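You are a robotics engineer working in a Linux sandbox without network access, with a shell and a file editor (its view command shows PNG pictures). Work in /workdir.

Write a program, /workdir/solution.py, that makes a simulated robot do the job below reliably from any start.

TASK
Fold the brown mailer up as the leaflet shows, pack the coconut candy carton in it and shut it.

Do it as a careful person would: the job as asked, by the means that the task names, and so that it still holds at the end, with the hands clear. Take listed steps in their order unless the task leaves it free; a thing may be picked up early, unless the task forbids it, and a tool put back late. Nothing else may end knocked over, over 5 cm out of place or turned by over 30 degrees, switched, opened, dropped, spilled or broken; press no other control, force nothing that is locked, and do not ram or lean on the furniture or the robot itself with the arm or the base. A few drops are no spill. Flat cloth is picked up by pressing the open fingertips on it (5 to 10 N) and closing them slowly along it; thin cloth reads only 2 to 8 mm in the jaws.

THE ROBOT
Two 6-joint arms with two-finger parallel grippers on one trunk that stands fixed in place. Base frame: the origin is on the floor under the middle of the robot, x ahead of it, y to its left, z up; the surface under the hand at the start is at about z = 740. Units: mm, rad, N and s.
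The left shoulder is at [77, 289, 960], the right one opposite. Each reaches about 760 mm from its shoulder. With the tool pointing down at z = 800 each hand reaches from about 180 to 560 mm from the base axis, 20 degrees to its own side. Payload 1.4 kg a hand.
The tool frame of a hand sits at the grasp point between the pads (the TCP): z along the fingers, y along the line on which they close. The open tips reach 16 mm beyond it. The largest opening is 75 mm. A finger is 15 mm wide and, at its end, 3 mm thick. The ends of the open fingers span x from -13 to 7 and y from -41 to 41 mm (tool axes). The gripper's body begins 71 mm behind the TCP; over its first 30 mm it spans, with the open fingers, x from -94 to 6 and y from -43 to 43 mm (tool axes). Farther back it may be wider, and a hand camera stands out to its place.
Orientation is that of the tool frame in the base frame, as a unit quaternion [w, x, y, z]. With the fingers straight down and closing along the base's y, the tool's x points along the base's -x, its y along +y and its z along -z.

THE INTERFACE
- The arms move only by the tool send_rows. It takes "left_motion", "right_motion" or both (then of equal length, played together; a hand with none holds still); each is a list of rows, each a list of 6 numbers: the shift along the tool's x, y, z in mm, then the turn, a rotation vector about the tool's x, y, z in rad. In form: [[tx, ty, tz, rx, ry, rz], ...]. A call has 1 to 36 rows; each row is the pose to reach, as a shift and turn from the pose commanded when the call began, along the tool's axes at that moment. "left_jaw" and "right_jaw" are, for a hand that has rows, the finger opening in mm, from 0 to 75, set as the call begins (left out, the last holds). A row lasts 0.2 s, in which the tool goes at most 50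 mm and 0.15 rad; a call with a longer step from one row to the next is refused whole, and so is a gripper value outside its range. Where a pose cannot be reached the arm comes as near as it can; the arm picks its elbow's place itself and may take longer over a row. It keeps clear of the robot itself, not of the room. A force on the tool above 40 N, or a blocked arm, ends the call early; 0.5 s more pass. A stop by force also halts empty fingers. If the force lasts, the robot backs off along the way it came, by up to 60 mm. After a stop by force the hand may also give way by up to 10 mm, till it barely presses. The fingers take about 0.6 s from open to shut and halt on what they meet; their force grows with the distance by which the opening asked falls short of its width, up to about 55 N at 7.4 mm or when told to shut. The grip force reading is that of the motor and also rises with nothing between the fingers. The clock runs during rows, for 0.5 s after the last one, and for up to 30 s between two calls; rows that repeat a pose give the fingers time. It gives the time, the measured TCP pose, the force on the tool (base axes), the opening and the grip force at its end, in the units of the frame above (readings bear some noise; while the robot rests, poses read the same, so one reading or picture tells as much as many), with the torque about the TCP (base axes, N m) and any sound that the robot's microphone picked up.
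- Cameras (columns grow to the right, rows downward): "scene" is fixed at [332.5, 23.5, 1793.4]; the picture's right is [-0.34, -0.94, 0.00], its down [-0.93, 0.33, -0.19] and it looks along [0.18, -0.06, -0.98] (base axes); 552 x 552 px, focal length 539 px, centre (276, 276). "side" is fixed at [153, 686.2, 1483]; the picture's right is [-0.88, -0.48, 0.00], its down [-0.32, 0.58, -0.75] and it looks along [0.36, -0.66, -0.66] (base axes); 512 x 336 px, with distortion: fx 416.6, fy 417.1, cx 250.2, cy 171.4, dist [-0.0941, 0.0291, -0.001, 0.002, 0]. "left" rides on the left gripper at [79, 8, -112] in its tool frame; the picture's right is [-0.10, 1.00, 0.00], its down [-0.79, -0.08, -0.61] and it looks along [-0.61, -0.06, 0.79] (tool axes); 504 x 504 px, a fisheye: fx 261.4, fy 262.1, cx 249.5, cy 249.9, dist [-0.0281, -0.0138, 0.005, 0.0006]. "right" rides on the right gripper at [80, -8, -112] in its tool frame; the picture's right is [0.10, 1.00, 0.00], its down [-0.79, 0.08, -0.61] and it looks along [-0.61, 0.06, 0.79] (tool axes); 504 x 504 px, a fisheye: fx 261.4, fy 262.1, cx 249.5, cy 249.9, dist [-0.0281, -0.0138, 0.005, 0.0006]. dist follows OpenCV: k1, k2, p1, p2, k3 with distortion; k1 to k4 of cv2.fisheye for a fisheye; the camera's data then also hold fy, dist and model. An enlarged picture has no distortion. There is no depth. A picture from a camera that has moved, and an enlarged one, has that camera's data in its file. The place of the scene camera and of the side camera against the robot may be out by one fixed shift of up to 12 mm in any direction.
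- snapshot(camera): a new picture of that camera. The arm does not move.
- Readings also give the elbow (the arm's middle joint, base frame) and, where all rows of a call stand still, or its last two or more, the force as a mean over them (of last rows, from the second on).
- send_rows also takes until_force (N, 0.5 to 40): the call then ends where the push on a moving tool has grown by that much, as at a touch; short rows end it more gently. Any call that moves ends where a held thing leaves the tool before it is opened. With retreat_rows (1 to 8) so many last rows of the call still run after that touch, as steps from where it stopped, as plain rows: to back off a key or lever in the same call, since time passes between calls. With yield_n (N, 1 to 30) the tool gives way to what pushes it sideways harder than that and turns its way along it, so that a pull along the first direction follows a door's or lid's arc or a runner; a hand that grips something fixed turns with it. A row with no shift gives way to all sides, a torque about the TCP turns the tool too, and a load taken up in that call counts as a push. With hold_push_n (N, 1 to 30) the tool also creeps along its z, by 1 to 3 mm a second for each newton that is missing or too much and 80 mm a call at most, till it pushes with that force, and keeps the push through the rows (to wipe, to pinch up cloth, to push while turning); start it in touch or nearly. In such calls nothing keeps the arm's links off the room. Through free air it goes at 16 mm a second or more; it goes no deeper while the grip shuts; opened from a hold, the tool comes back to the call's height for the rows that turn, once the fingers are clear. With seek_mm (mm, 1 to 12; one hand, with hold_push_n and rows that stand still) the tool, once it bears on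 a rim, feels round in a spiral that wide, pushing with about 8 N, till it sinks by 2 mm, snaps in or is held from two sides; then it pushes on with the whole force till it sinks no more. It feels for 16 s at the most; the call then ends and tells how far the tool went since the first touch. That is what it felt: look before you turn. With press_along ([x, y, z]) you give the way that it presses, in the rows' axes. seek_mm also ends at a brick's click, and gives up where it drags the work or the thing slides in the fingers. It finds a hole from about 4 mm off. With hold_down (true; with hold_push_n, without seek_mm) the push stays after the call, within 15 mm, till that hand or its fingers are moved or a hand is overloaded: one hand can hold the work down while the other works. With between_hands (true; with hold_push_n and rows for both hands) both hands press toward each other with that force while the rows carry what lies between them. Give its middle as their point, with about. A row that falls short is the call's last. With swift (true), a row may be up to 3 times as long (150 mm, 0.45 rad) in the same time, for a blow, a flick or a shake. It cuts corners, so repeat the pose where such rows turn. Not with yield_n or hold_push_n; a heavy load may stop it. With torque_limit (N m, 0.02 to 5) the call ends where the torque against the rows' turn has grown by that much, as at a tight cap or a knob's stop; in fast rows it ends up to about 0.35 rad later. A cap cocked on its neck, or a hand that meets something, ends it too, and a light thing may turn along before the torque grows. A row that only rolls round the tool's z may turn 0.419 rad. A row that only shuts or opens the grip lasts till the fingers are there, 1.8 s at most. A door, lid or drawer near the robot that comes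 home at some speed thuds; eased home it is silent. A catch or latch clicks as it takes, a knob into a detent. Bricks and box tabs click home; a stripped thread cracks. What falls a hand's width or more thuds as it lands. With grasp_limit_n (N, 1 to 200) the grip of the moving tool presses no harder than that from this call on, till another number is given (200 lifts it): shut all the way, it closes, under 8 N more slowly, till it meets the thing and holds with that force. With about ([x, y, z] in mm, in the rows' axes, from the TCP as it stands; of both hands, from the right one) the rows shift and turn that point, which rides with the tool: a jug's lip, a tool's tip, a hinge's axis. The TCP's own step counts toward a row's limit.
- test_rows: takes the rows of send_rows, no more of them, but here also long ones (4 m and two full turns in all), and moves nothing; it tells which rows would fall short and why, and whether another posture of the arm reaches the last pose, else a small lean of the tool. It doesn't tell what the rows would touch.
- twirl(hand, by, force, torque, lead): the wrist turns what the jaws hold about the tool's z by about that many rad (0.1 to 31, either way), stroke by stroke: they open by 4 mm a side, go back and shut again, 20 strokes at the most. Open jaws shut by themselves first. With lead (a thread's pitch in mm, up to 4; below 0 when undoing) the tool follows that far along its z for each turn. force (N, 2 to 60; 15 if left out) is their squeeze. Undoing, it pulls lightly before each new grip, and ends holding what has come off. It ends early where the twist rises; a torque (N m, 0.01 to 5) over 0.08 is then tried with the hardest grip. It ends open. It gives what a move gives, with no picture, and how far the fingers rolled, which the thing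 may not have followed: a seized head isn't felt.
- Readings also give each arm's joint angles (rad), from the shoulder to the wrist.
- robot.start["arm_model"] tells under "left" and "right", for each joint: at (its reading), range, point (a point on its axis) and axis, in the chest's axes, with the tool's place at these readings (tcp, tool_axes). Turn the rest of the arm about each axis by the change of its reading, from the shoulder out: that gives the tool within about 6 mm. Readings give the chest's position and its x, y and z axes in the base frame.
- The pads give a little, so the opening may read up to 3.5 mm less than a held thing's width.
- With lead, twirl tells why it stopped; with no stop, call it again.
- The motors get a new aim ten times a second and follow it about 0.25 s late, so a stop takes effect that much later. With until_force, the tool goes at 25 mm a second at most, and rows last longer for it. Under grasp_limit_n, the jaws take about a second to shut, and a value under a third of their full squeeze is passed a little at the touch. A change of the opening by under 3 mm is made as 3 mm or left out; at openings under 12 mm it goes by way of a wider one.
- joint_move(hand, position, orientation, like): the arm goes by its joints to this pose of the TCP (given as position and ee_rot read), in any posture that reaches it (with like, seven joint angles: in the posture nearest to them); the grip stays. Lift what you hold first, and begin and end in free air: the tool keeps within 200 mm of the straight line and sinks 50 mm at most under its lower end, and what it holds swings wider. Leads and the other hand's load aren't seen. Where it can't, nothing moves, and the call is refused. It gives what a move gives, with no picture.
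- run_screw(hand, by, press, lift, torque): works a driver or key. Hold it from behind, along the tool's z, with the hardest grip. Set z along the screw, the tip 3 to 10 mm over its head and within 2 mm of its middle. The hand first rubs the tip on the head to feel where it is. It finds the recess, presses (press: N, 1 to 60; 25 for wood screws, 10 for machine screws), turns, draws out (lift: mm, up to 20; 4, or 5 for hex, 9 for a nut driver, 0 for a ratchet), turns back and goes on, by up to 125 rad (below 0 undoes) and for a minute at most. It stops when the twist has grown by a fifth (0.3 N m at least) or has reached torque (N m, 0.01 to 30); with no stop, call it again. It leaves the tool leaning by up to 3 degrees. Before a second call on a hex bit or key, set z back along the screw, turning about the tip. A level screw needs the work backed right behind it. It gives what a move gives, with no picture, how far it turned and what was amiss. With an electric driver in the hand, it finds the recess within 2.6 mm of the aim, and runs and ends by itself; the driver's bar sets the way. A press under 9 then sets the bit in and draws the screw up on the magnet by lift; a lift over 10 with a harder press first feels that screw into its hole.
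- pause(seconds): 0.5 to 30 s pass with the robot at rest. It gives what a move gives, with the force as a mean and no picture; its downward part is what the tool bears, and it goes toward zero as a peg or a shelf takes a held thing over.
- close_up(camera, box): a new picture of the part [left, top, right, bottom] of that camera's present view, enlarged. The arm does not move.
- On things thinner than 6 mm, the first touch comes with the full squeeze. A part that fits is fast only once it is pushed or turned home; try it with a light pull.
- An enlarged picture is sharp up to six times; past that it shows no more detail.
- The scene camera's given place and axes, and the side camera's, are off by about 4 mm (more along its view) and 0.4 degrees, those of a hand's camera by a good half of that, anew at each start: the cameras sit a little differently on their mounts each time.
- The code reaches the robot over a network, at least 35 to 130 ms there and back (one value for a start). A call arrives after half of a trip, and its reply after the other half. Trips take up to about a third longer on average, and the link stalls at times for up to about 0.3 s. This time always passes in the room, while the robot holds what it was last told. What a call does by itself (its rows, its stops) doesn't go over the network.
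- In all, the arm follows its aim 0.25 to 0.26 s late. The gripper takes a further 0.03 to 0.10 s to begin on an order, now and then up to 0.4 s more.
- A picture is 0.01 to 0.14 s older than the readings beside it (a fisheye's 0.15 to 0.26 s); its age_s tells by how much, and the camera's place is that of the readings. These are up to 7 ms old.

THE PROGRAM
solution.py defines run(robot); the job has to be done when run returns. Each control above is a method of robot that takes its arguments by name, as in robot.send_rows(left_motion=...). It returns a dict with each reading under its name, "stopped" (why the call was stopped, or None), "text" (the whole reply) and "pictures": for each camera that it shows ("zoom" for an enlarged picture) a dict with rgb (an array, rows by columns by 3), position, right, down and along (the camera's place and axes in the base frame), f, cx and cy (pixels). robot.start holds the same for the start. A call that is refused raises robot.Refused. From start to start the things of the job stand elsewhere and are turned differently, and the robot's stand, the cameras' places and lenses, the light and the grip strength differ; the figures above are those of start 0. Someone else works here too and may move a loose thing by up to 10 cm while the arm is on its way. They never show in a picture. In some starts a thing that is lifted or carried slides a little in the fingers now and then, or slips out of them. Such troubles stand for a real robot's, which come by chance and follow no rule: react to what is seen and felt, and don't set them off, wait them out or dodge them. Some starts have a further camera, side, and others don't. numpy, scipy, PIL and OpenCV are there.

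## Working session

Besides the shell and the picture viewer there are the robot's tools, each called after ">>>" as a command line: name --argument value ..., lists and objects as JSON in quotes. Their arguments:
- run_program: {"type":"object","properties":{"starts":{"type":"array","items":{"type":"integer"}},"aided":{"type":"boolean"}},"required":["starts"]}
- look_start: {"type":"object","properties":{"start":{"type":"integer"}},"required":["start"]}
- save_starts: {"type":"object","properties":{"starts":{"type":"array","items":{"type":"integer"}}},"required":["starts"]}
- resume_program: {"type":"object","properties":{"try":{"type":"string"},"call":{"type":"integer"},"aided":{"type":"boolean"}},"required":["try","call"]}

Start 0 reads:
time: 0.0
left_position: [313.8, 116.0, 950.2]
left_ee_rot: [0.001, 0.005, 1.0, 0.0]
left_wrist_force: [-0.6, -0.6, 0.4]
left_wrist_torque: [0.01, -0.02, -0.01]
left_finger_gap: 74.9
left_grip_force: 0.0
left_joint angles: [0.555, 0.304, 0.0, 1.592, 1.244, 1.573, 0.545]
left_elbow: [144.1, 247.9, 1211.8]
right_position: [305.8, -129.1, 987.9]
right_ee_rot: [-0.003, -0.007, 1.0, 0.007]
right_wrist_force: [0.0, -0.3, -0.6]
right_wrist_torque: [-0.01, -0.01, 0.03]
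right_finger_gap: 74.9
right_grip_force: 0.0
right_joint angles: [0.527, 0.248, 0.0, 1.515, 1.377, 1.555, 0.513]
right_elbow: [133.0, -257.1, 1216.1]
chest position: [-0.0, 0.0, 959.9]
chest axes: [[1.0, 0.0, 0.0], [0.0, 1.0, 0.0], [0.0, 0.0, 1.0]]
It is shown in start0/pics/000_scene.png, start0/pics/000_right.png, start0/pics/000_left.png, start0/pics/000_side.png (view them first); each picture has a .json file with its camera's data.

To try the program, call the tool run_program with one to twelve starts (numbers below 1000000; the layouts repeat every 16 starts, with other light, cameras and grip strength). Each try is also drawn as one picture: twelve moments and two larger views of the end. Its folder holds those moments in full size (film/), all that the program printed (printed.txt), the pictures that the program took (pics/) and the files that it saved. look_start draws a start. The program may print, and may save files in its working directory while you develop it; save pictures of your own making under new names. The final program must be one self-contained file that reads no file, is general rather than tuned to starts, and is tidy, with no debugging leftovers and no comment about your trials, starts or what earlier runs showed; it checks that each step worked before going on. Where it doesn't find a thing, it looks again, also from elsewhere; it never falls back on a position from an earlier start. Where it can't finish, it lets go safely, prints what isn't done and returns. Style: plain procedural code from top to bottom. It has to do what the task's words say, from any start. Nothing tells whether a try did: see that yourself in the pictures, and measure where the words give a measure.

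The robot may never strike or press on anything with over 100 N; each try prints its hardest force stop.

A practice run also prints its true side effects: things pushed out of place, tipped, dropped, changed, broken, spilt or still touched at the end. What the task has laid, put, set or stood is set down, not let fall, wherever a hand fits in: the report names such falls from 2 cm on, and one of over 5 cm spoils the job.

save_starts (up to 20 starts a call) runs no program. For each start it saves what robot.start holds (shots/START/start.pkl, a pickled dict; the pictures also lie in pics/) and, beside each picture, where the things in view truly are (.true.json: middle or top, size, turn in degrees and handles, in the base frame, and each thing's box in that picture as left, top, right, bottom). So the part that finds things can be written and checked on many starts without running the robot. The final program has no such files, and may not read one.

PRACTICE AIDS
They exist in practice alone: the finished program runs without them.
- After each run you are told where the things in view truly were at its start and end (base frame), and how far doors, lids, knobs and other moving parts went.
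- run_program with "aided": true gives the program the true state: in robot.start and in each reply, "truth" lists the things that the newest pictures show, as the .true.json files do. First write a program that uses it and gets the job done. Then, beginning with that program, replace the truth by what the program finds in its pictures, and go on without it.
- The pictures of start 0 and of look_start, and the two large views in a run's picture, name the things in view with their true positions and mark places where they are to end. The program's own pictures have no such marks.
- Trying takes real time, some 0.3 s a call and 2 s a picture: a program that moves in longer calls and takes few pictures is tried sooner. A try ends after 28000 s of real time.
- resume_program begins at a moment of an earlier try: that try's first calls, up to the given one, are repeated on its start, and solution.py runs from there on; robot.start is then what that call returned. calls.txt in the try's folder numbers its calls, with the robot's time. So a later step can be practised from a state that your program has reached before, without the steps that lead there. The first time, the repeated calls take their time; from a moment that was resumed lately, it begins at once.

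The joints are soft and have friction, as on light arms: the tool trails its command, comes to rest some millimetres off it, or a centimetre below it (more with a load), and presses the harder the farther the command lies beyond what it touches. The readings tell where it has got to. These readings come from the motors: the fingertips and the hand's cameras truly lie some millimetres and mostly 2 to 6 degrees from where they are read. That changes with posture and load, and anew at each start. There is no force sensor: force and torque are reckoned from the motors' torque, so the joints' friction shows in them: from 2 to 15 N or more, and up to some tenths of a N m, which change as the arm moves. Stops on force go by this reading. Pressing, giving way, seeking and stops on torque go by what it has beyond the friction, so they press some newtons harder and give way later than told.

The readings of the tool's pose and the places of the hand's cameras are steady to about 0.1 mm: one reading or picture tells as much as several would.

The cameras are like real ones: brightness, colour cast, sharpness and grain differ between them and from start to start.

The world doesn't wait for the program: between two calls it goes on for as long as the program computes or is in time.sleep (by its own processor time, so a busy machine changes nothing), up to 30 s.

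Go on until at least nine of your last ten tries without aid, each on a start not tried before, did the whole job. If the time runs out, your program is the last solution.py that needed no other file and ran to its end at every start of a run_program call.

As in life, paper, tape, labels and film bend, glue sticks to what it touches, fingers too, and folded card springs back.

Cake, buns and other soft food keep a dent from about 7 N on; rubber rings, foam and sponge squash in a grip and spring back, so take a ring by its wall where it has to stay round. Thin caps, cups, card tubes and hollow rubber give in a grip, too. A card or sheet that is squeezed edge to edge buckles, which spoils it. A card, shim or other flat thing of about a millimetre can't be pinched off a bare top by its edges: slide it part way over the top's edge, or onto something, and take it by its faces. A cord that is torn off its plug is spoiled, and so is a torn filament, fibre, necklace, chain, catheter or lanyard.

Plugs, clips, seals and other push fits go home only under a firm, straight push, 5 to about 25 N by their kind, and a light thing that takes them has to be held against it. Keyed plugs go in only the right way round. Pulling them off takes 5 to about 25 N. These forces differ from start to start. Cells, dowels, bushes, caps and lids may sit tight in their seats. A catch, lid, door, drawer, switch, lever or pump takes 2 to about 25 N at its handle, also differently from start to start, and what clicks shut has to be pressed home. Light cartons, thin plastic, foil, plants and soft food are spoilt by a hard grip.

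```bash
cd /workdir; ls -laR . | head -60; nproc; free -g; python3 -V; python3 -c "import numpy, scipy, cv2, PIL; print(numpy.__version__, scipy.__version__, cv2.__version__, PIL.__version__)"; pip list 2>/dev/null
```

```text
.:
total 16
drwxr-xr-x  4 agent agent 4096 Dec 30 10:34 .
drwxr-xr-x 22 root  root  4096 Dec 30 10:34 ..
drwxr-xr-x  2 agent agent 4096 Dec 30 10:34 pics
drwxr-xr-x  3 agent agent 4096 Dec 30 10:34 start0

./pics:
total 8
drwxr-xr-x 2 agent agent 4096 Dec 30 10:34 .
drwxr-xr-x 4 agent agent 4096 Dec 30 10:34 ..

./start0:
total 12
drwxr-xr-x 3 agent agent 4096 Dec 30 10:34 .
drwxr-xr-x 4 agent agent 4096 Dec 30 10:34 ..
drwxr-xr-x 2 agent agent 4096 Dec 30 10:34 pics

./start0/pics:
total 1448
drwxr-xr-x 2 agent agent   4096 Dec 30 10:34 .
drwxr-xr-x 3 agent agent   4096 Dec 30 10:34 ..
-rw-r--r-- 1 agent agent    270 Jan  1  1970 000_left.json
-rw-r--r-- 1 agent agent 365053 Jan  1  1970 000_left.png
-rw-r--r-- 1 agent agent    272 Jan  1  1970 000_right.json
-rw-r--r-- 1 agent agent 340199 Jan  1  1970 000_right.png
-rw-r--r-- 1 agent agent    195 Jan  1  1970 000_scene.json
-rw-r--r-- 1 agent agent 457079 Jan  1  1970 000_scene.png
-rw-r--r-- 1 agent agent    272 Jan  1  1970 000_side.json
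-rw-r--r-- 1 agent agent 285604 Jan  1  1970 000_side.png
2
               total        used        free      shared  buff/cache   available
Mem:               3           0           3           0           0           3
Swap:              0           0           0
Python 3.13.15
2.3.5 1.16.1 4.12.0 12.3.0
```

View /workdir/start0/pics/000_scene.png

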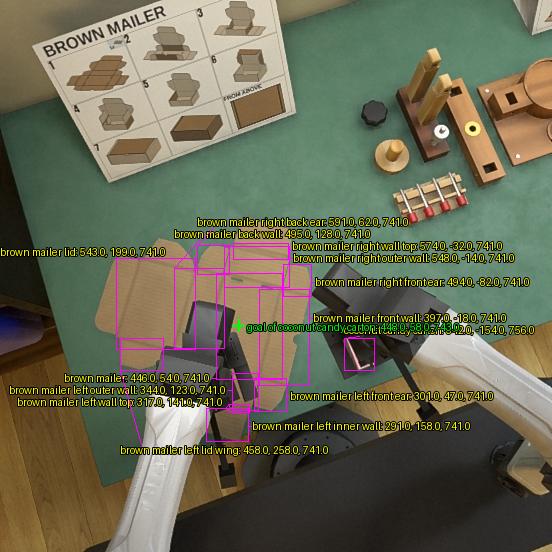

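View /workdir/start0/pics/000_right.png

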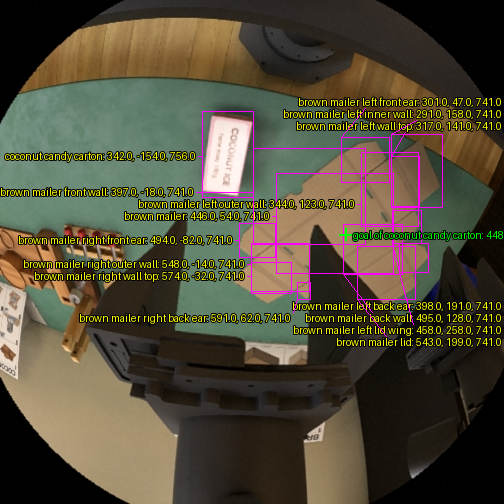

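View /workdir/start0/pics/000_left.png

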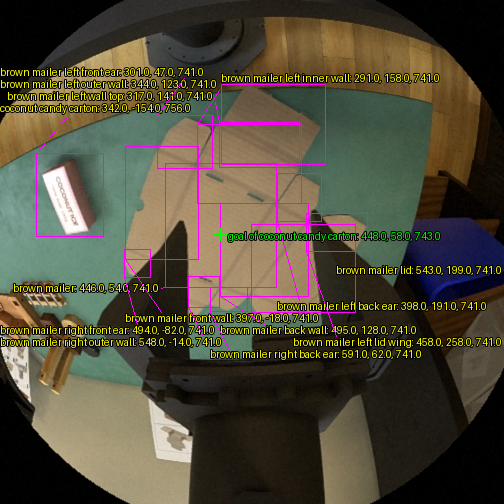

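View /workdir/start0/pics/000_side.png

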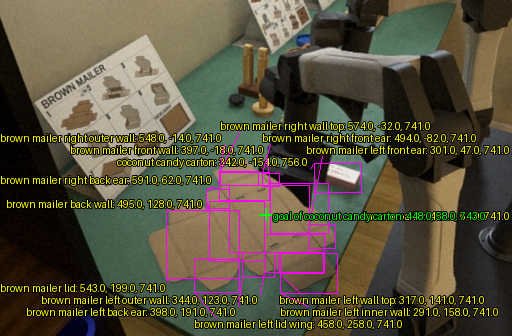

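>>> save_starts --starts '[0,1,2,3,4,5,6,7,8,9,10,11,12,13,14,15]'

```text
shots/0: start.pkl, pics/000_scene.true.json, pics/000_right.true.json, pics/000_left.true.json, pics/000_side.true.json
shots/1: start.pkl, pics/000_scene.true.json, pics/000_right.true.json, pics/000_left.true.json, pics/000_side.true.json
shots/2: start.pkl, pics/000_scene.true.json, pics/000_right.true.json, pics/000_left.true.json, pics/000_side.true.json
shots/3: start.pkl, pics/000_scene.true.json, pics/000_right.true.json, pics/000_left.true.json, pics/000_side.true.json
shots/4: start.pkl, pics/000_scene.true.json, pics/000_right.true.json, pics/000_left.true.json, pics/000_side.true.json
shots/5: start.pkl, pics/000_scene.true.json, pics/000_right.true.json, pics/000_left.true.json, pics/000_side.true.json
shots/6: start.pkl, pics/000_scene.true.json, pics/000_right.true.json, pics/000_left.true.json, pics/000_side.true.json
shots/7: start.pkl, pics/000_scene.true.json, pics/000_right.true.json, pics/000_left.true.json, pics/000_side.true.json
shots/8: start.pkl, pics/000_scene.true.json, pics/000_right.true.json, pics/000_left.true.json, pics/000_side.true.json
shots/9: start.pkl, pics/000_scene.true.json, pics/000_right.true.json, pics/000_left.true.json, pics/000_side.true.json
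shots/10: start.pkl, pics/000_scene.true.json, pics/000_right.true.json, pics/000_left.true.json, pics/000_side.true.json
shots/11: start.pkl, pics/000_scene.true.json, pics/000_right.true.json, pics/000_left.true.json, pics/000_side.true.json
shots/12: start.pkl, pics/000_scene.true.json, pics/000_right.true.json, pics/000_left.true.json, pics/000_side.true.json
shots/13: start.pkl, pics/000_scene.true.json, pics/000_right.true.json, pics/000_left.true.json, pics/000_side.true.json
shots/14: start.pkl, pics/000_scene.true.json, pics/000_right.true.json, pics/000_left.true.json, pics/000_side.true.json
shots/15: start.pkl, pics/000_scene.true.json, pics/000_right.true.json, pics/000_left.true.json, pics/000_side.true.json
```

```bash
cd /workdir; cat start0/pics/*.json; ls -R shots | head -50
```

```text
{"position": [233.7, 123.8, 1062.0], "right": [0.1065, 0.9943, 0.0], "down": [0.7854, -0.0842, 0.6134], "along": [0.6098, -0.0653, -0.7899], "f": 261.4, "cx": 249.5, "cy": 249.9, "fy": 262.1, "dist": [-0.0281, -0.0138, 0.005, 0.0006], "model": "fisheye", "age_s": 0.195}{"position": [227.7, -139.4, 1100.3], "right": [-0.1111, 0.9937, 0.0139], "down": [0.7901, 0.0799, 0.6079], "along": [0.603, 0.0784, -0.7939], "f": 261.4, "cx": 249.5, "cy": 249.9, "fy": 262.1, "dist": [-0.0281, -0.0138, 0.005, 0.0006], "model": "fisheye", "age_s": 0.175}{"position": [332.5, 23.5, 1793.4], "right": [-0.336, -0.9419, 0.0], "down": [-0.9254, 0.3301, -0.1863], "along": [0.1754, -0.0626, -0.9825], "f": 539.4, "cx": 276.0, "cy": 276.0, "age_s": 0.131}{"position": [153.0, 686.2, 1483.0], "right": [-0.8782, -0.4783, 0.0], "down": [-0.3153, 0.579, -0.7519], "along": [0.3596, -0.6603, -0.6593], "f": 416.6, "cx": 250.2, "cy": 171.4, "fy": 417.1, "dist": [-0.0941, 0.0291, -0.001, 0.002, 0], "model":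 "radial", "age_s": 0.12}shots:
0
1
10
11
12
13
14
15
2
3
4
5
6
7
8
9

shots/0:
pics
start.pkl

shots/0/pics:
000_left.json
000_left.png
000_left.true.json
000_right.json
000_right.png
000_right.true.json
000_scene.json
000_scene.png
000_scene.true.json
000_side.json
000_side.png
000_side.true.json

shots/1:
pics
start.pkl

shots/1/pics:
000_left.json
000_left.png
000_left.true.json
000_right.json
000_right.png
000_right.true.json
000_scene.json
000_scene.png
000_scene.true.json
```

```bash
cd /workdir; cat shots/0/pics/000_scene.true.json; echo; python3 -c "
import pickle,pprint
d=pickle.load(open('shots/0/start.pkl','rb'))
for k,v in d.items():
    if k=='pictures':
        for c,p in v.items(): print(c,{a:(b if a!='rgb' else b.shape) for a,b in p.items()})
    else: print(k, v)
"
```

```text
{"time_s": 0.0, "things": [{"name": "brown mailer", "centre": [446.0, 54.0, 741.0], "size": [186.0, 118.0, 3.0], "yaw": -34.0, "tilt": 0, "foot_top_z": [740.0, 743.0], "box": [216, 273, 282, 379]}, {"name": "coconut candy carton", "centre": [342.0, -154.0, 756.0], "size": [110.0, 52.0, 32.0], "yaw": 0.0, "tilt": 0, "foot_top_z": [740.0, 772.0], "box": [344, 338, 374, 370]}, {"name": "brown mailer inside", "top": [448.0, 58.0, 743.0], "size": [142.0, 91.0], "yaw": -34.0}, {"name": "brown mailer left wall top", "centre": [317.0, 141.0, 741.0], "moves": "turns", "axis": [0.56, 0.83, 0.0], "pivot": [320.0, 139.0, 741.0], "now": 0.0, "shut_open": [90.0, 0.0], "box": [229, 404, 249, 412]}, {"name": "brown mailer left outer wall", "centre": [344.0, 123.0, 741.0], "moves": "turns", "axis": [0.56, 0.83, 0.0], "pivot": [368.0, 106.0, 741.0], "now": -0.0, "shut_open": [90.0, 0.0], "box": [232, 373, 258, 410]}, {"name": "brown mailer left inner wall", "centre": [291.0, 158.0, 741.0], "handles":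 [[274.0, 170.0, 741.0]], "moves": "turns", "axis": [0.56, 0.83, 0.0], "pivot": [315.0, 143.0, 741.0], "now": 0.0, "shut_open": [90.0, 0.0], "box": [206, 408, 248, 441]}, {"name": "brown mailer left front ear", "centre": [301.0, 47.0, 741.0], "handles": [[286.0, 62.0, 741.0]], "moves": "turns", "axis": [0.56, 0.83, 0.0], "pivot": [322.0, 31.0, 741.0], "now": -0.0, "shut_open": [90.0, 0.0], "box": [254, 378, 286, 411]}, {"name": "brown mailer left back ear", "centre": [398.0, 191.0, 741.0], "handles": [[378.0, 199.0, 741.0]], "moves": "turns", "axis": [0.56, 0.83, 0.0], "pivot": [421.0, 178.0, 741.0], "now": 0.0, "shut_open": [90.0, 0.0]}, {"name": "brown mailer front wall", "centre": [397.0, -18.0, 741.0], "moves": "turns", "axis": [-0.83, 0.56, 0.0], "pivot": [413.0, 5.0, 741.0], "now": 0.0, "shut_open": [90.0, 0.0], "box": [259, 289, 309, 385]}, {"name": "brown mailer back wall", "centre": [495.0, 128.0, 741.0], "moves": "turns", "axis": [0.83, -0.56, 0.0], "pivot": [479.0, 103.0, 741.0], "now": -0.0, "shut_open": [90.0, 0.0], "box": [174, 268, 224, 348]}, {"name": "brown mailer left lid wing", "centre": [458.0, 258.0, 741.0], "handles": [[449.0, 279.0, 741.0]], "moves": "turns", "axis": [0.56, 0.83, 0.0], "pivot": [474.0, 244.0, 741.0], "now": 0.0, "shut_open": [90.0, 0.0], "box": [120, 338, 163, 370]}, {"name": "brown mailer right front ear", "centre": [494.0, -82.0, 741.0], "handles": [[513.0, -91.0, 741.0]], "moves": "turns", "axis": [-0.56, -0.83, 0.0], "pivot": [471.0, -69.0, 741.0], "now": -0.0, "shut_open": [90.0, 0.0], "box": [283, 264, 311, 296]}, {"name": "brown mailer lid", "centre": [543.0, 199.0, 741.0], "moves": "turns", "axis": [0.83, -0.56, 0.0], "pivot": [511.0, 152.0, 741.0], "now": -0.0, "shut_open": [90.0, 0.0], "box": [116, 258, 195, 349]}, {"name":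 "brown mailer right outer wall", "centre": [548.0, -14.0, 741.0], "moves": "turns", "axis": [-0.56, -0.83, 0.0], "pivot": [523.0, 2.0, 741.0], "now": -0.0, "shut_open": [90.0, 0.0], "box": [224, 246, 289, 287]}, {"name": "brown mailer right back ear", "centre": [591.0, 62.0, 741.0], "handles": [[606.0, 47.0, 741.0]], "moves": "turns", "axis": [-0.56, -0.83, 0.0], "pivot": [570.0, 78.0, 741.0], "now": 0.0, "shut_open": [90.0, 0.0], "box": [197, 245, 229, 274]}, {"name": "brown mailer right wall top", "centre": [574.0, -32.0, 741.0], "moves": "turns", "axis": [-0.56, -0.83, 0.0], "pivot": [572.0, -30.0, 741.0], "now": 0.0, "shut_open": [90.0, 0.0], "box": [233, 243, 288, 259]}]}
stopped None
text time: 0.0
left_position: [313.8, 116.0, 950.2]
left_ee_rot: [0.001, 0.005, 1.0, 0.0]
left_wrist_force: [-0.6, -0.6, 0.4]
left_wrist_torque: [0.01, -0.02, -0.01]
left_finger_gap: 74.9
left_grip_force: 0.0
left_joint angles: [0.555, 0.304, 0.0, 1.592, 1.244, 1.573, 0.545]
left_elbow: [144.1, 247.9, 1211.8]
right_position: [305.8, -129.1, 987.9]
right_ee_rot: [-0.003, -0.007, 1.0, 0.007]
right_wrist_force: [0.0, -0.3, -0.6]
right_wrist_torque: [-0.01, -0.01, 0.03]
right_finger_gap: 74.9
right_grip_force: 0.0
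right_joint angles: [0.527, 0.248, 0.0, 1.515, 1.377, 1.555, 0.513]
right_elbow: [133.0, -257.1, 1216.1]
chest position: [-0.0, 0.0, 959.9]
chest axes: [[1.0, 0.0, 0.0], [0.0, 1.0, 0.0], [0.0, 0.0, 1.0]]
time 0.0
left_position [313.8, 116.0, 950.2]
left_ee_rot [0.001, 0.005, 1.0, 0.0]
left_wrist_force [-0.6, -0.6, 0.4]
left_wrist_torque [0.01, -0.02, -0.01]
left_finger_gap 74.9
left_grip_force 0.0
left_joint angles [0.555, 0.304, 0.0, 1.592, 1.244, 1.573, 0.545]
left_elbow [144.1, 247.9, 1211.8]
right_position [305.8, -129.1, 987.9]
right_ee_rot [-0.003, -0.007, 1.0, 0.007]
right_wrist_force [0.0, -0.3, -0.6]
right_wrist_torque [-0.01, -0.01, 0.03]
right_finger_gap 74.9
right_grip_force 0.0
right_joint angles [0.527, 0.248, 0.0, 1.515, 1.377, 1.555, 0.513]
right_elbow [133.0, -257.1, 1216.1]
chest position [-0.0, 0.0, 959.9]
chest axes [[1.0, 0.0, 0.0], [0.0, 1.0, 0.0], [0.0, 0.0, 1.0]]
scene {'position': array([ 332.5,   23.5, 1793.4]), 'right': array([-0.336 , -0.9419,  0.    ]), 'down': array([-0.9254,  0.3301, -0.1863]), 'along': array([ 0.1754, -0.0626, -0.9825]), 'f': 539.4, 'cx': 276.0, 'cy': 276.0, 'age_s': 0.131, 'rgb': (552, 552, 3)}
right {'position': array([ 227.7, -139.4, 1100.3]), 'right': array([-0.1111,  0.9937,  0.0139]), 'down': array([0.7901, 0.0799, 0.6079]), 'along': array([ 0.603 ,  0.0784, -0.7939]), 'f': 261.4, 'cx': 249.5, 'cy': 249.9, 'fy': 262.1, 'dist': array([-0.0281, -0.0138,  0.005 ,  0.0006]), 'model': 'fisheye', 'age_s': 0.175, 'rgb': (504, 504, 3)}
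left {'position': array([ 233.7,  123.8, 1062. ]), 'right': array([0.1065, 0.9943, 0.    ]), 'down': array([ 0.7854, -0.0842,  0.6134]), 'along': array([ 0.6098, -0.0653, -0.7899]), 'f': 261.4, 'cx': 249.5, 'cy': 249.9, 'fy': 262.1, 'dist': array([-0.0281, -0.0138,  0.005 ,  0.0006]), 'model': 'fisheye', 'age_s': 0.195, 'rgb': (504, 504, 3)}
side {'position': array([ 153. ,  686.2, 1483. ]), 'right': array([-0.8782, -0.4783,  0.    ]), 'down': array([-0.3153,  0.579 , -0.7519]), 'along': array([ 0.3596, -0.6603, -0.6593]), 'f': 416.6, 'cx': 250.2, 'cy': 171.4, 'fy': 417.1, 'dist': array([-0.0941,  0.0291, -0.001 ,  0.002 ,  0.    ]), 'model': 'radial', 'age_s': 0.12, 'rgb': (336, 512, 3)}
arm_model {'left': {'at': [0.55484, 0.30351, 0.0, 1.59209, 1.24494, 1.57219, 0.54489], 'range': [[-2.58309, 3.01942], [-1.53589, 2.05949], [0.0, 0.0], [0.03491, 3.05433], [-1.53589, 1.53589], [0.03491, 3.10669], [-2.05949, 2.05949]], 'point': [[60.0, 300.0, -40.9], [77.0, 289.4, 0.0], [77.0, 289.4, 0.0], [144.1, 247.9, 251.9], [357.7, 115.5, 230.6], [391.3, 94.6, 156.6], [357.8, 115.5, 121.3]], 'axis': [[0.0, 0.0, -1.0], [0.5268, 0.85, 0.0], [0.0, 0.0, 0.0], [0.5268, 0.85, 0.0], [0.5268, 0.85, 0.0], [0.85, -0.5268, 0.001], [-0.0016, -0.0006, 1.0]], 'slides': [False, False, False, False, False, False, False], 'tcp': [314.0, 116.0, -9.8], 'tool_axes': [[-1.0, 0.0099, -0.0016], [0.0099, 1.0, 0.0006], [0.0016, 0.0006, -1.0]]}, 'right': {'at': [0.52639, 0.24766, 0.0, 1.51582, 1.37741, 1.55561, 0.5133], 'range': [[-2.58309, 3.01942], [-1.53589, 2.05949], [0.0, 0.0], [0.03491, 3.05433], [-1.53589, 1.53589], [0.03491, 3.10669], [-2.05949, 2.05949]], 'point': [[60.0, -300.0, -40.9], [77.3, -289.9, 0.0], [77.3, -289.9, 0.0], [133.2, -257.4, 255.9], [351.1, -130.8, 267.9], [385.3, -111.0, 194.0],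 [350.9, -130.3, 158.6]], 'axis': [[0.0, 0.0, 1.0], [-0.5024, 0.8646, 0.0], [0.0, 0.0, 0.0], [-0.5024, 0.8646, 0.0], [-0.5024, 0.8646, 0.0], [-0.8646, -0.5024, -0.0008], [-0.0069, 0.0136, -0.9999]], 'slides': [False, False, False, False, False, False, False], 'tcp': [306.0, -129.1, 28.0], 'tool_axes': [[-0.9999, -0.0132, 0.0067], [-0.0131, 0.9998, 0.0137], [-0.0069, 0.0136, -0.9999]]}}
```

```bash
cd /workdir; mkdir -p v; python3 -c "
from PIL import Image
import os
W=Image.new('RGB',(552*4,552*2))
for j in range(2):
  for i in range(8):
    W.paste(Image.open(f'shots/{i+8*j}/pics/000_scene.png'),(552*(i%4),552*(i//4)))
  W.save(f'v/scenes{j}.png')
for i in range(16): print(i, os.listdir(f'shots/{i}/pics'))
" | cut -c1-200
```

```text
0 ['000_scene.png', '000_left.json', '000_left.png', '000_side.true.json', '000_scene.json', '000_scene.true.json', '000_right.true.json', '000_right.png', '000_left.true.json', '000_side.json', '000_
1 ['000_scene.png', '000_left.json', '000_left.png', '000_side.true.json', '000_scene.json', '000_scene.true.json', '000_right.true.json', '000_right.png', '000_left.true.json', '000_side.json', '000_
2 ['000_scene.png', '000_left.json', '000_left.png', '000_side.true.json', '000_scene.json', '000_scene.true.json', '000_right.true.json', '000_right.png', '000_left.true.json', '000_side.json', '000_
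3 ['000_scene.png', '000_left.json', '000_left.png', '000_side.true.json', '000_scene.json', '000_scene.true.json', '000_right.true.json', '000_right.png', '000_left.true.json', '000_side.json', '000_
4 ['000_scene.png', '000_left.json', '000_left.png', '000_side.true.json', '000_scene.json', '000_scene.true.json', '000_right.true.json', '000_right.png', '000_left.true.json', '000_side.json', '000_
5 ['000_scene.png', '000_left.json', '000_left.png', '000_side.true.json', '000_scene.json', '000_scene.true.json', '000_right.true.json', '000_right.png', '000_left.true.json', '000_side.json', '000_
6 ['000_scene.png', '000_left.json', '000_left.png', '000_side.true.json', '000_scene.json', '000_scene.true.json', '000_right.true.json', '000_right.png', '000_left.true.json', '000_side.json', '000_
7 ['000_scene.png', '000_left.json', '000_left.png', '000_side.true.json', '000_scene.json', '000_scene.true.json', '000_right.true.json', '000_right.png', '000_left.true.json', '000_side.json', '000_
8 ['000_scene.png', '000_left.json', '000_left.png', '000_side.true.json', '000_scene.json', '000_scene.true.json', '000_right.true.json', '000_right.png', '000_left.true.json', '000_side.json', '000_
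9 ['000_scene.png', '000_left.json', '000_left.png', '000_side.true.json', '000_scene.json', '000_scene.true.json', '000_right.true.json', '000_right.png', '000_left.true.json', '000_side.json', '000_
10 ['000_scene.png', '000_left.json', '000_left.png', '000_side.true.json', '000_scene.json', '000_scene.true.json', '000_right.true.json', '000_right.png', '000_left.true.json', '000_side.json', '000
11 ['000_scene.png', '000_left.json', '000_left.png', '000_side.true.json', '000_scene.json', '000_scene.true.json', '000_right.true.json', '000_right.png', '000_left.true.json', '000_side.json', '000
12 ['000_scene.png', '000_left.json', '000_left.png', '000_side.true.json', '000_scene.json', '000_scene.true.json', '000_right.true.json', '000_right.png', '000_left.true.json', '000_side.json', '000
13 ['000_scene.png', '000_left.json', '000_left.png', '000_side.true.json', '000_scene.json', '000_scene.true.json', '000_right.true.json', '000_right.png', '000_left.true.json', '000_side.json', '000
14 ['000_scene.png', '000_left.json', '000_left.png', '000_side.true.json', '000_scene.json', '000_scene.true.json', '000_right.true.json', '000_right.png', '000_left.true.json', '000_side.json', '000
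15 ['000_scene.png', '000_left.json', '000_left.png', '000_side.true.json', '000_scene.json', '000_scene.true.json', '000_right.true.json', '000_right.png', '000_left.true.json', '000_side.json', '000
```

View /workdir/v/scenes0.png

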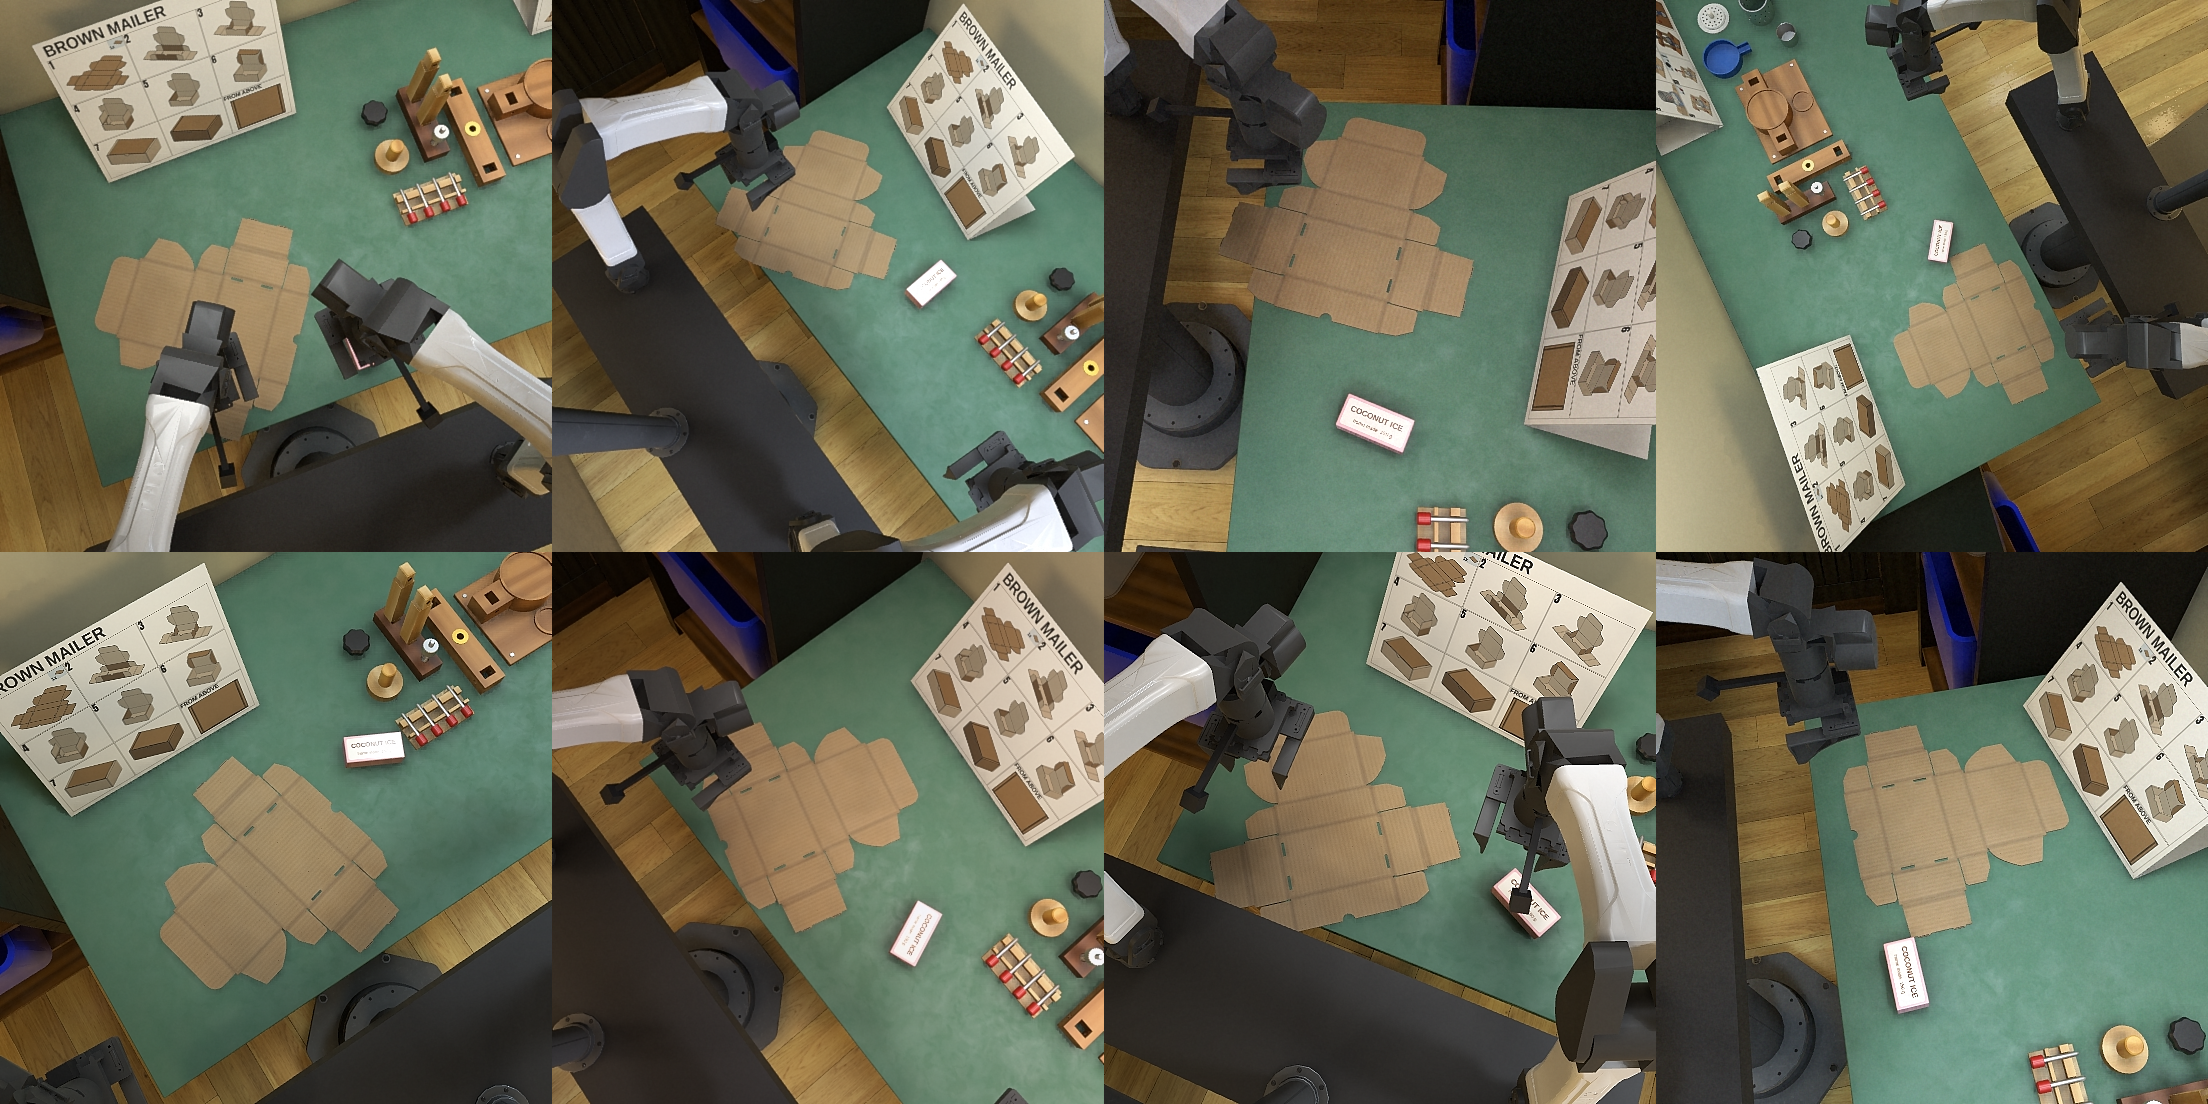

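View /workdir/v/scenes1.png

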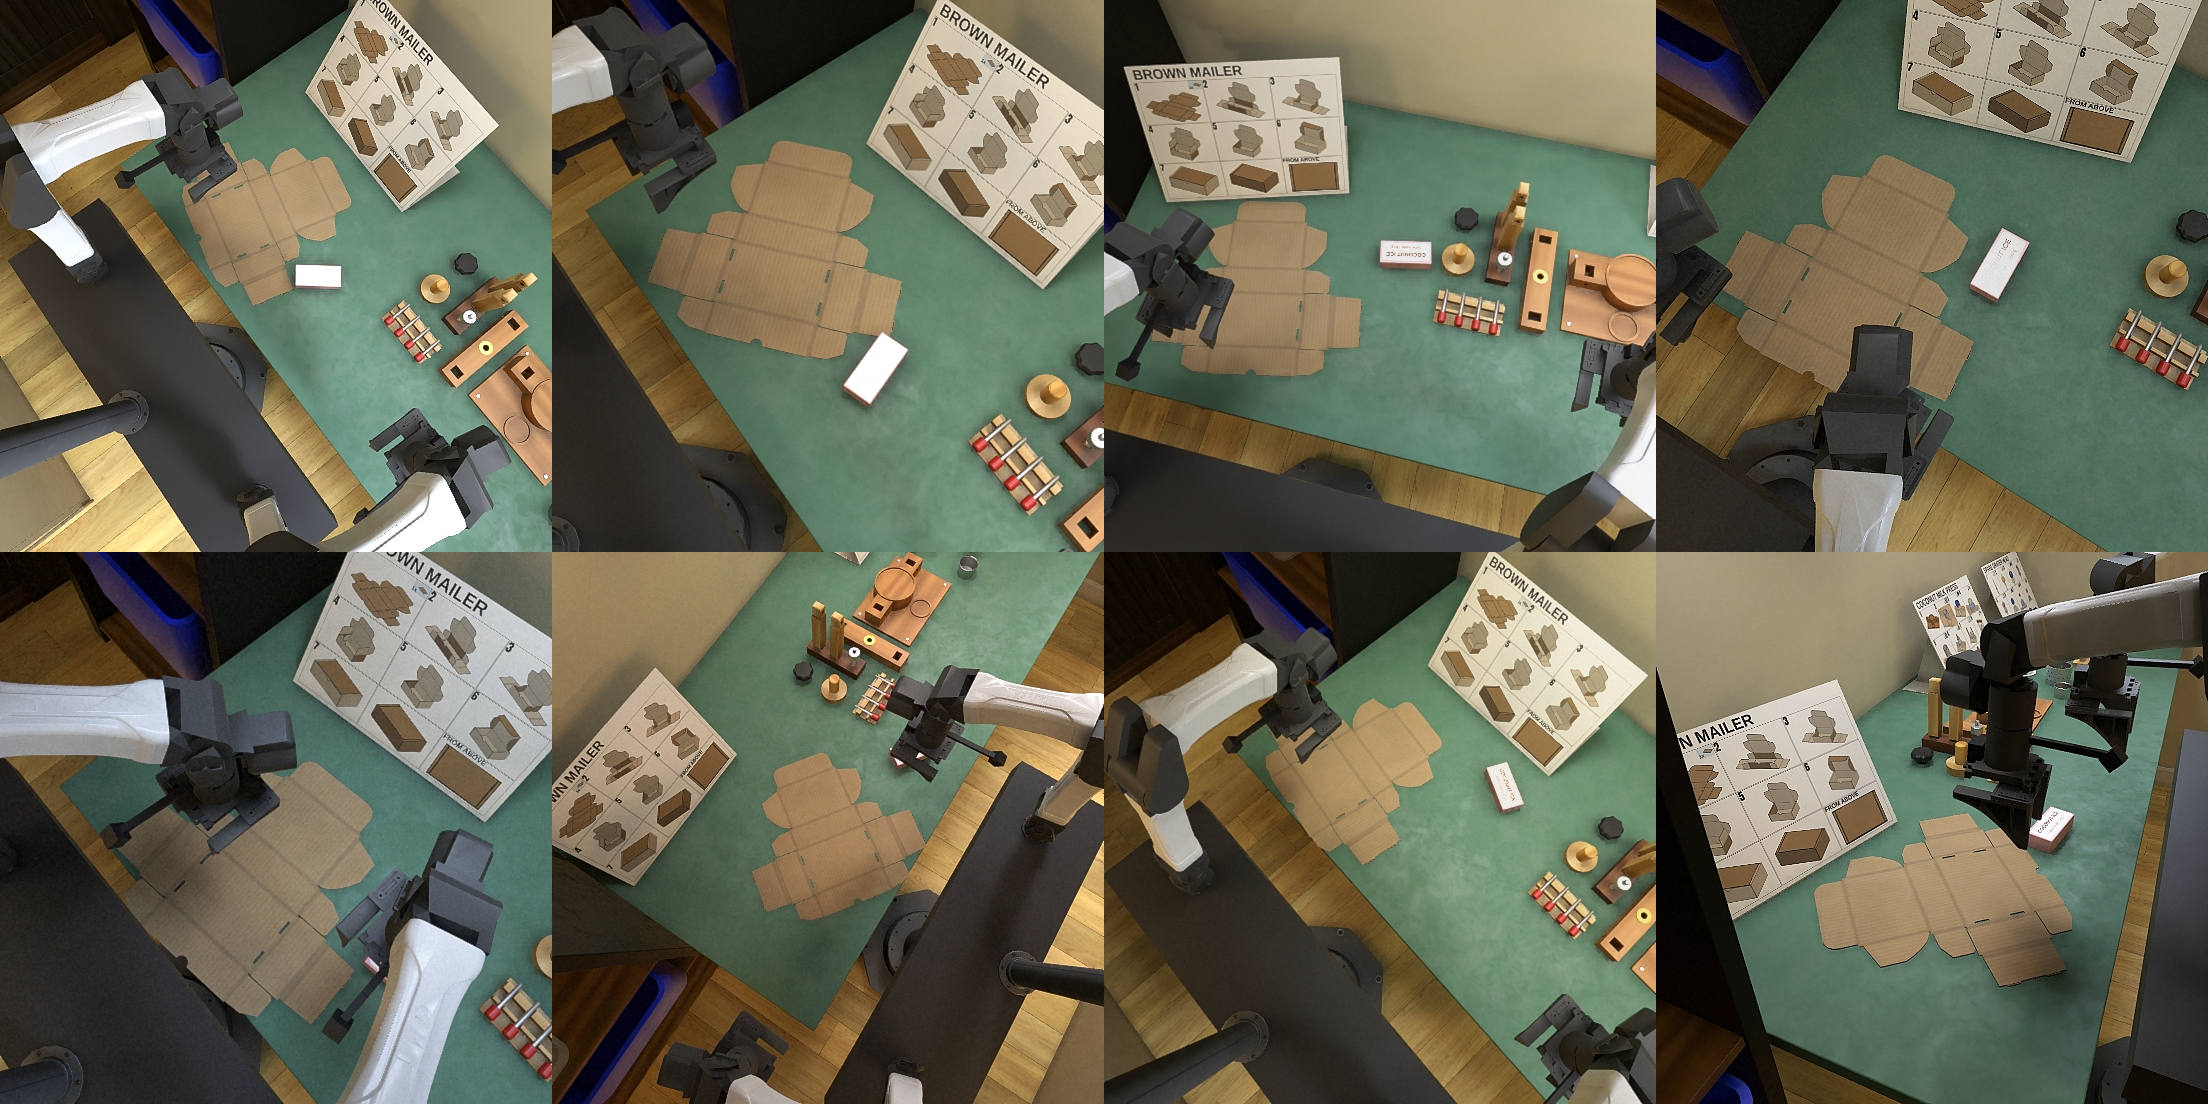

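```bash
cd /workdir; python3 -c "
import json,glob,pickle
for i in range(16):
    th={}
    for f in glob.glob(f'shots/{i}/pics/*.true.json'):
        for t in json.load(open(f))['things']: th[t['name']]=t
    d=pickle.load(open(f'shots/{i}/start.pkl','rb'))
    print(i, 'side' in d, d['chest position'], d['scene']['position'], d['scene']['f'], d['scene']['rgb'].shape, d['left']['rgb'].shape, d['left'].get('model'))
    for n,t in th.items():
        if 'moves' not in t: print('   ',n,t.get('centre',t.get('top')),t.get('size'),t.get('yaw'))
"
```

```text
Traceback (most recent call last):
  File "<string>", line 8, in <module>
    print(i, 'side' in d, d['chest position'], d['scene']['position'], d['scene']['f'], d['scene']['rgb'].shape, d['left']['rgb'].shape, d['left'].get('model'))
                                               ~^^^^^^^^^
KeyError: 'scene'
```

```bash
cd /workdir; python3 -c "
import json,glob,pickle
for i in range(16):
    th={}
    for f in glob.glob(f'shots/{i}/pics/*.true.json'):
        for t in json.load(open(f))['things']: th[t['name']]=t
    d=pickle.load(open(f'shots/{i}/start.pkl','rb'))
    P=d['pictures']
    print(i, list(P), d['chest position'], P['scene']['position'], P['scene']['f'], P['scene']['rgb'].shape, P['scene'].get('model'),P['left']['rgb'].shape, P['left'].get('model'), d['left_position'], d['right_position'])
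    for n,t in th.items():
        if 'moves' not in t and 'inside' not in n: print('   ',n,t.get('centre',t.get('top')),t.get('size'),t.get('yaw'))
"
```

```text
0 ['scene', 'right', 'left', 'side'] [-0.0, 0.0, 959.9] [ 332.5   23.5 1793.4] 539.4 (552, 552, 3) None (504, 504, 3) fisheye [313.8, 116.0, 950.2] [305.8, -129.1, 987.9]
    brown mailer [446.0, 54.0, 741.0] [186.0, 118.0, 3.0] -34.0
    coconut candy carton [342.0, -154.0, 756.0] [110.0, 52.0, 32.0] 0.0
1 ['scene', 'right', 'left', 'side'] [0.2, 0.2, 960.0] [ 187.  -185.4 1767.7] 468.5 (552, 552, 3) None (504, 504, 3) fisheye [336.3, 274.0, 949.7] [297.3, -399.0, 966.7]
    brown mailer [432.0, 208.0, 741.0] [186.0, 118.0, 3.0] -57.0
    coconut candy carton [576.0, -78.0, 756.0] [110.0, 52.0, 32.0] 2.0
2 ['scene', 'right', 'left', 'side'] [-0.2, 0.0, 959.8] [ 515.1 -382.8 1768. ] 647.5 (552, 552, 3) None (504, 504, 3) fisheye [306.6, 125.9, 951.0] [264.0, -460.5, 981.8]
    brown mailer [447.0, 73.0, 741.0] [186.0, 118.0, 3.0] -14.0
    coconut candy carton [507.0, -212.0, 756.0] [110.0, 52.0, 32.0] -21.0
3 ['scene', 'right', 'left', 'side'] [0.3, -0.2, 960.1] [ 593.3  -24.  1875. ] 414.3 (552, 552, 3) None (504, 504, 3) fisheye [286.3, 171.7, 995.1] [334.7, -510.0, 951.6]
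    brown mailer [446.0, 87.0, 741.0] [186.0, 118.0, 3.0] -94.0
    coconut candy carton [486.0, -180.0, 756.0] [110.0, 52.0, 32.0] -126.0
    cross pin [611.0, -382.0, 754.0] [18.0, 18.0, 76.0] -90.0
    pin rest [610.0, -400.0, 749.0] [140.0, 72.0, 19.0] -90.0
4 ['scene', 'right', 'left', 'side'] [0.1, -0.1, 959.9] [ 314.3  172.8 1863.3] 617.2 (552, 552, 3) None (504, 504, 3) fisheye [269.8, 449.0, 1012.2] [314.3, -540.3, 951.6]
    brown mailer [486.0, 28.0, 741.0] [186.0, 118.0, 3.0] 13.0
    coconut candy carton [567.0, -205.0, 756.0] [110.0, 52.0, 32.0] -117.0
    cross pin [561.0, -296.0, 754.0] [18.0, 18.0, 76.0] -90.0
    pin rest [560.0, -350.0, 749.0] [140.0, 72.0, 19.0] -90.0
    cross beam [665.0, -480.0, 756.0] [230.0, 50.0, 32.0] 0.0
    press spindle [665.0, -395.0, 788.0] [30.0, 30.0, 86.0] 0.0
    pine upright [720.0, -395.0, 831.0] [30.0, 26.0, 172.0] -90.0
5 ['scene', 'right', 'left', 'side'] [0.0, 0.3, 960.2] [ 332.3 -167.  1789.4] 547.6 (552, 552, 3) None (504, 504, 3) fisheye [342.4, 198.1, 949.6] [340.6, -503.8, 950.7]
    brown mailer [438.0, 118.0, 741.0] [186.0, 118.0, 3.0] -105.0
    coconut candy carton [505.0, -218.0, 756.0] [110.0, 52.0, 32.0] -159.0
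    cross pin [611.0, -418.0, 754.0] [18.0, 18.0, 76.0] -90.0
6 ['scene', 'right', 'left', 'side'] [-0.1, 0.0, 960.0] [  90.1  -68.  1707. ] 576.6 (552, 552, 3) None (504, 504, 3) fisheye [331.1, 218.9, 979.9] [359.0, -159.7, 949.7]
    brown mailer [319.0, 108.0, 741.0] [186.0, 118.0, 3.0] -55.0
    coconut candy carton [356.0, -225.0, 756.0] [110.0, 52.0, 32.0] -119.0
7 ['scene', 'right', 'left', 'side'] [-0.0, 0.1, 960.0] [ 398.4 -308.6 1749.8] 607.4 (552, 552, 3) None (504, 504, 3) fisheye [312.0, 243.3, 1008.8] [300.9, -399.7, 947.3]
    brown mailer [473.0, 204.0, 741.0] [186.0, 118.0, 3.0] -88.0
    coconut candy carton [409.0, -76.0, 756.0] [110.0, 52.0, 32.0] -88.0
    cross pin [611.0, -282.0, 754.0] [18.0, 18.0, 76.0] -90.0
8 ['scene', 'right', 'left', 'side'] [-0.0, 0.0, 960.1] [ 258.8 -106.2 1774.5] 426.0 (552, 552, 3) None (504, 504, 3) fisheye [326.0, 277.8, 981.8] [307.1, -374.4, 947.2]
    brown mailer [402.0, 228.0, 741.0] [186.0, 118.0, 3.0] -104.0
    coconut candy carton [464.0, -8.0, 756.0] [110.0, 52.0, 32.0] -40.0
    cross pin [561.0, -268.0, 754.0] [18.0, 18.0, 76.0] -90.0
9 ['scene', 'right', 'left', 'side'] [-0.1, -0.0, 960.1] [ 252.1 -231.7 1808.6] 666.1 (552, 552, 3) None (504, 504, 3) fisheye [332.8, 310.4, 995.8] [373.1, -447.3, 950.5]
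    brown mailer [439.0, 176.0, 741.0] [186.0, 118.0, 3.0] -51.0
    coconut candy carton [478.0, -54.0, 756.0] [110.0, 52.0, 32.0] 17.0
    cross pin [561.0, -246.0, 754.0] [18.0, 18.0, 76.0] -90.0
    pin rest [560.0, -300.0, 749.0] [140.0, 72.0, 19.0] -90.0
10 ['scene', 'right', 'left', 'side'] [-0.1, -0.0, 960.2] [ 174.1 -148.5 1789. ] 525.9 (552, 552, 3) None (504, 504, 3) fisheye [333.6, 212.7, 950.0] [366.5, -460.0, 951.1]
    brown mailer [442.0, 178.0, 741.0] [186.0, 118.0, 3.0] -78.0
    coconut candy carton [654.0, -92.0, 756.0] [110.0, 52.0, 32.0] 102.0
    cross pin [561.0, -268.0, 754.0] [18.0, 18.0, 76.0] -90.0
11 ['scene', 'right', 'left', 'side'] [-0.1, 0.0, 960.2] [ 368.1 -198.6 1738.2] 620.4 (552, 552, 3) None (504, 504, 3) fisheye [300.0, 143.0, 1016.0] [292.0, -158.4, 992.3]
    brown mailer [443.0, 19.0, 741.0] [186.0, 118.0, 3.0] -85.0
    coconut candy carton [644.0, -161.0, 756.0] [110.0, 52.0, 32.0] 1.0
12 ['scene', 'right', 'left', 'side'] [-0.1, 0.0, 960.1] [ 234.8 -129.9 1696.3] 597.3 (552, 552, 3) None (504, 504, 3) fisheye [309.5, 117.1, 950.3] [359.3, -162.2, 950.2]
    brown mailer [287.0, 41.0, 741.0] [186.0, 118.0, 3.0] -82.0
    coconut candy carton [444.0, -179.0, 756.0] [110.0, 52.0, 32.0] 9.0
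13 ['scene', 'right', 'left', 'side'] [0.0, -0.1, 960.2] [ 330.   150.4 1811.4] 438.8 (552, 552, 3) None (504, 504, 3) fisheye [294.5, 406.0, 948.4] [324.9, -273.4, 950.0]
    brown mailer [409.0, -20.0, 741.0] [186.0, 118.0, 3.0] -125.0
    coconut candy carton [400.0, -361.0, 756.0] [110.0, 52.0, 32.0] -125.0
    cross pin [561.0, -468.0, 754.0] [18.0, 18.0, 76.0] -90.0
    pin rest [560.0, -450.0, 749.0] [140.0, 72.0, 19.0] -90.0
14 ['scene', 'right', 'left', 'side'] [-0.0, 0.0, 960.1] [ 220.5  -64.1 1781.6] 461.8 (552, 552, 3) None (504, 504, 3) fisheye [367.0, 354.2, 950.4] [313.7, -355.3, 948.4]
    brown mailer [420.0, 320.0, 741.0] [186.0, 118.0, 3.0] -98.0
    coconut candy carton [710.0, 30.0, 756.0] [110.0, 52.0, 32.0] -115.0
15 ['scene', 'right', 'left', 'side'] [0.1, -0.0, 959.9] [ 216.2  798.5 1366.1] 541.2 (552, 552, 3) None (504, 504, 3) fisheye [345.5, 192.7, 951.0] [261.2, -76.4, 975.3]
    brown mailer [438.0, 109.0, 741.0] [186.0, 118.0, 3.0] -49.0
    coconut candy carton [363.0, -82.0, 756.0] [110.0, 52.0, 32.0] -100.0
```

```bash
cd /workdir; cat > solution.py <<'EOF'
def run(robot):
    from PIL import Image
    import numpy as np
    for i, box in enumerate([[20,0,300,190],[60,40,160,110],[130,10,220,80],[200,0,290,70],[80,85,170,150],[150,60,230,125],[215,35,295,100],[95,120,180,185],[165,100,240,160],[220,75,300,140],[90,200,330,450]]):
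        r = robot.close_up(camera="scene", box=box)
        print({k:(v if k!='rgb' else v.shape) for k,v in r['pictures']['zoom'].items()})
    print(r.keys())
    print(r['text'])
    print([a for a in dir(robot) if not a.startswith('_')])
EOF
```

```text
(no output)
```

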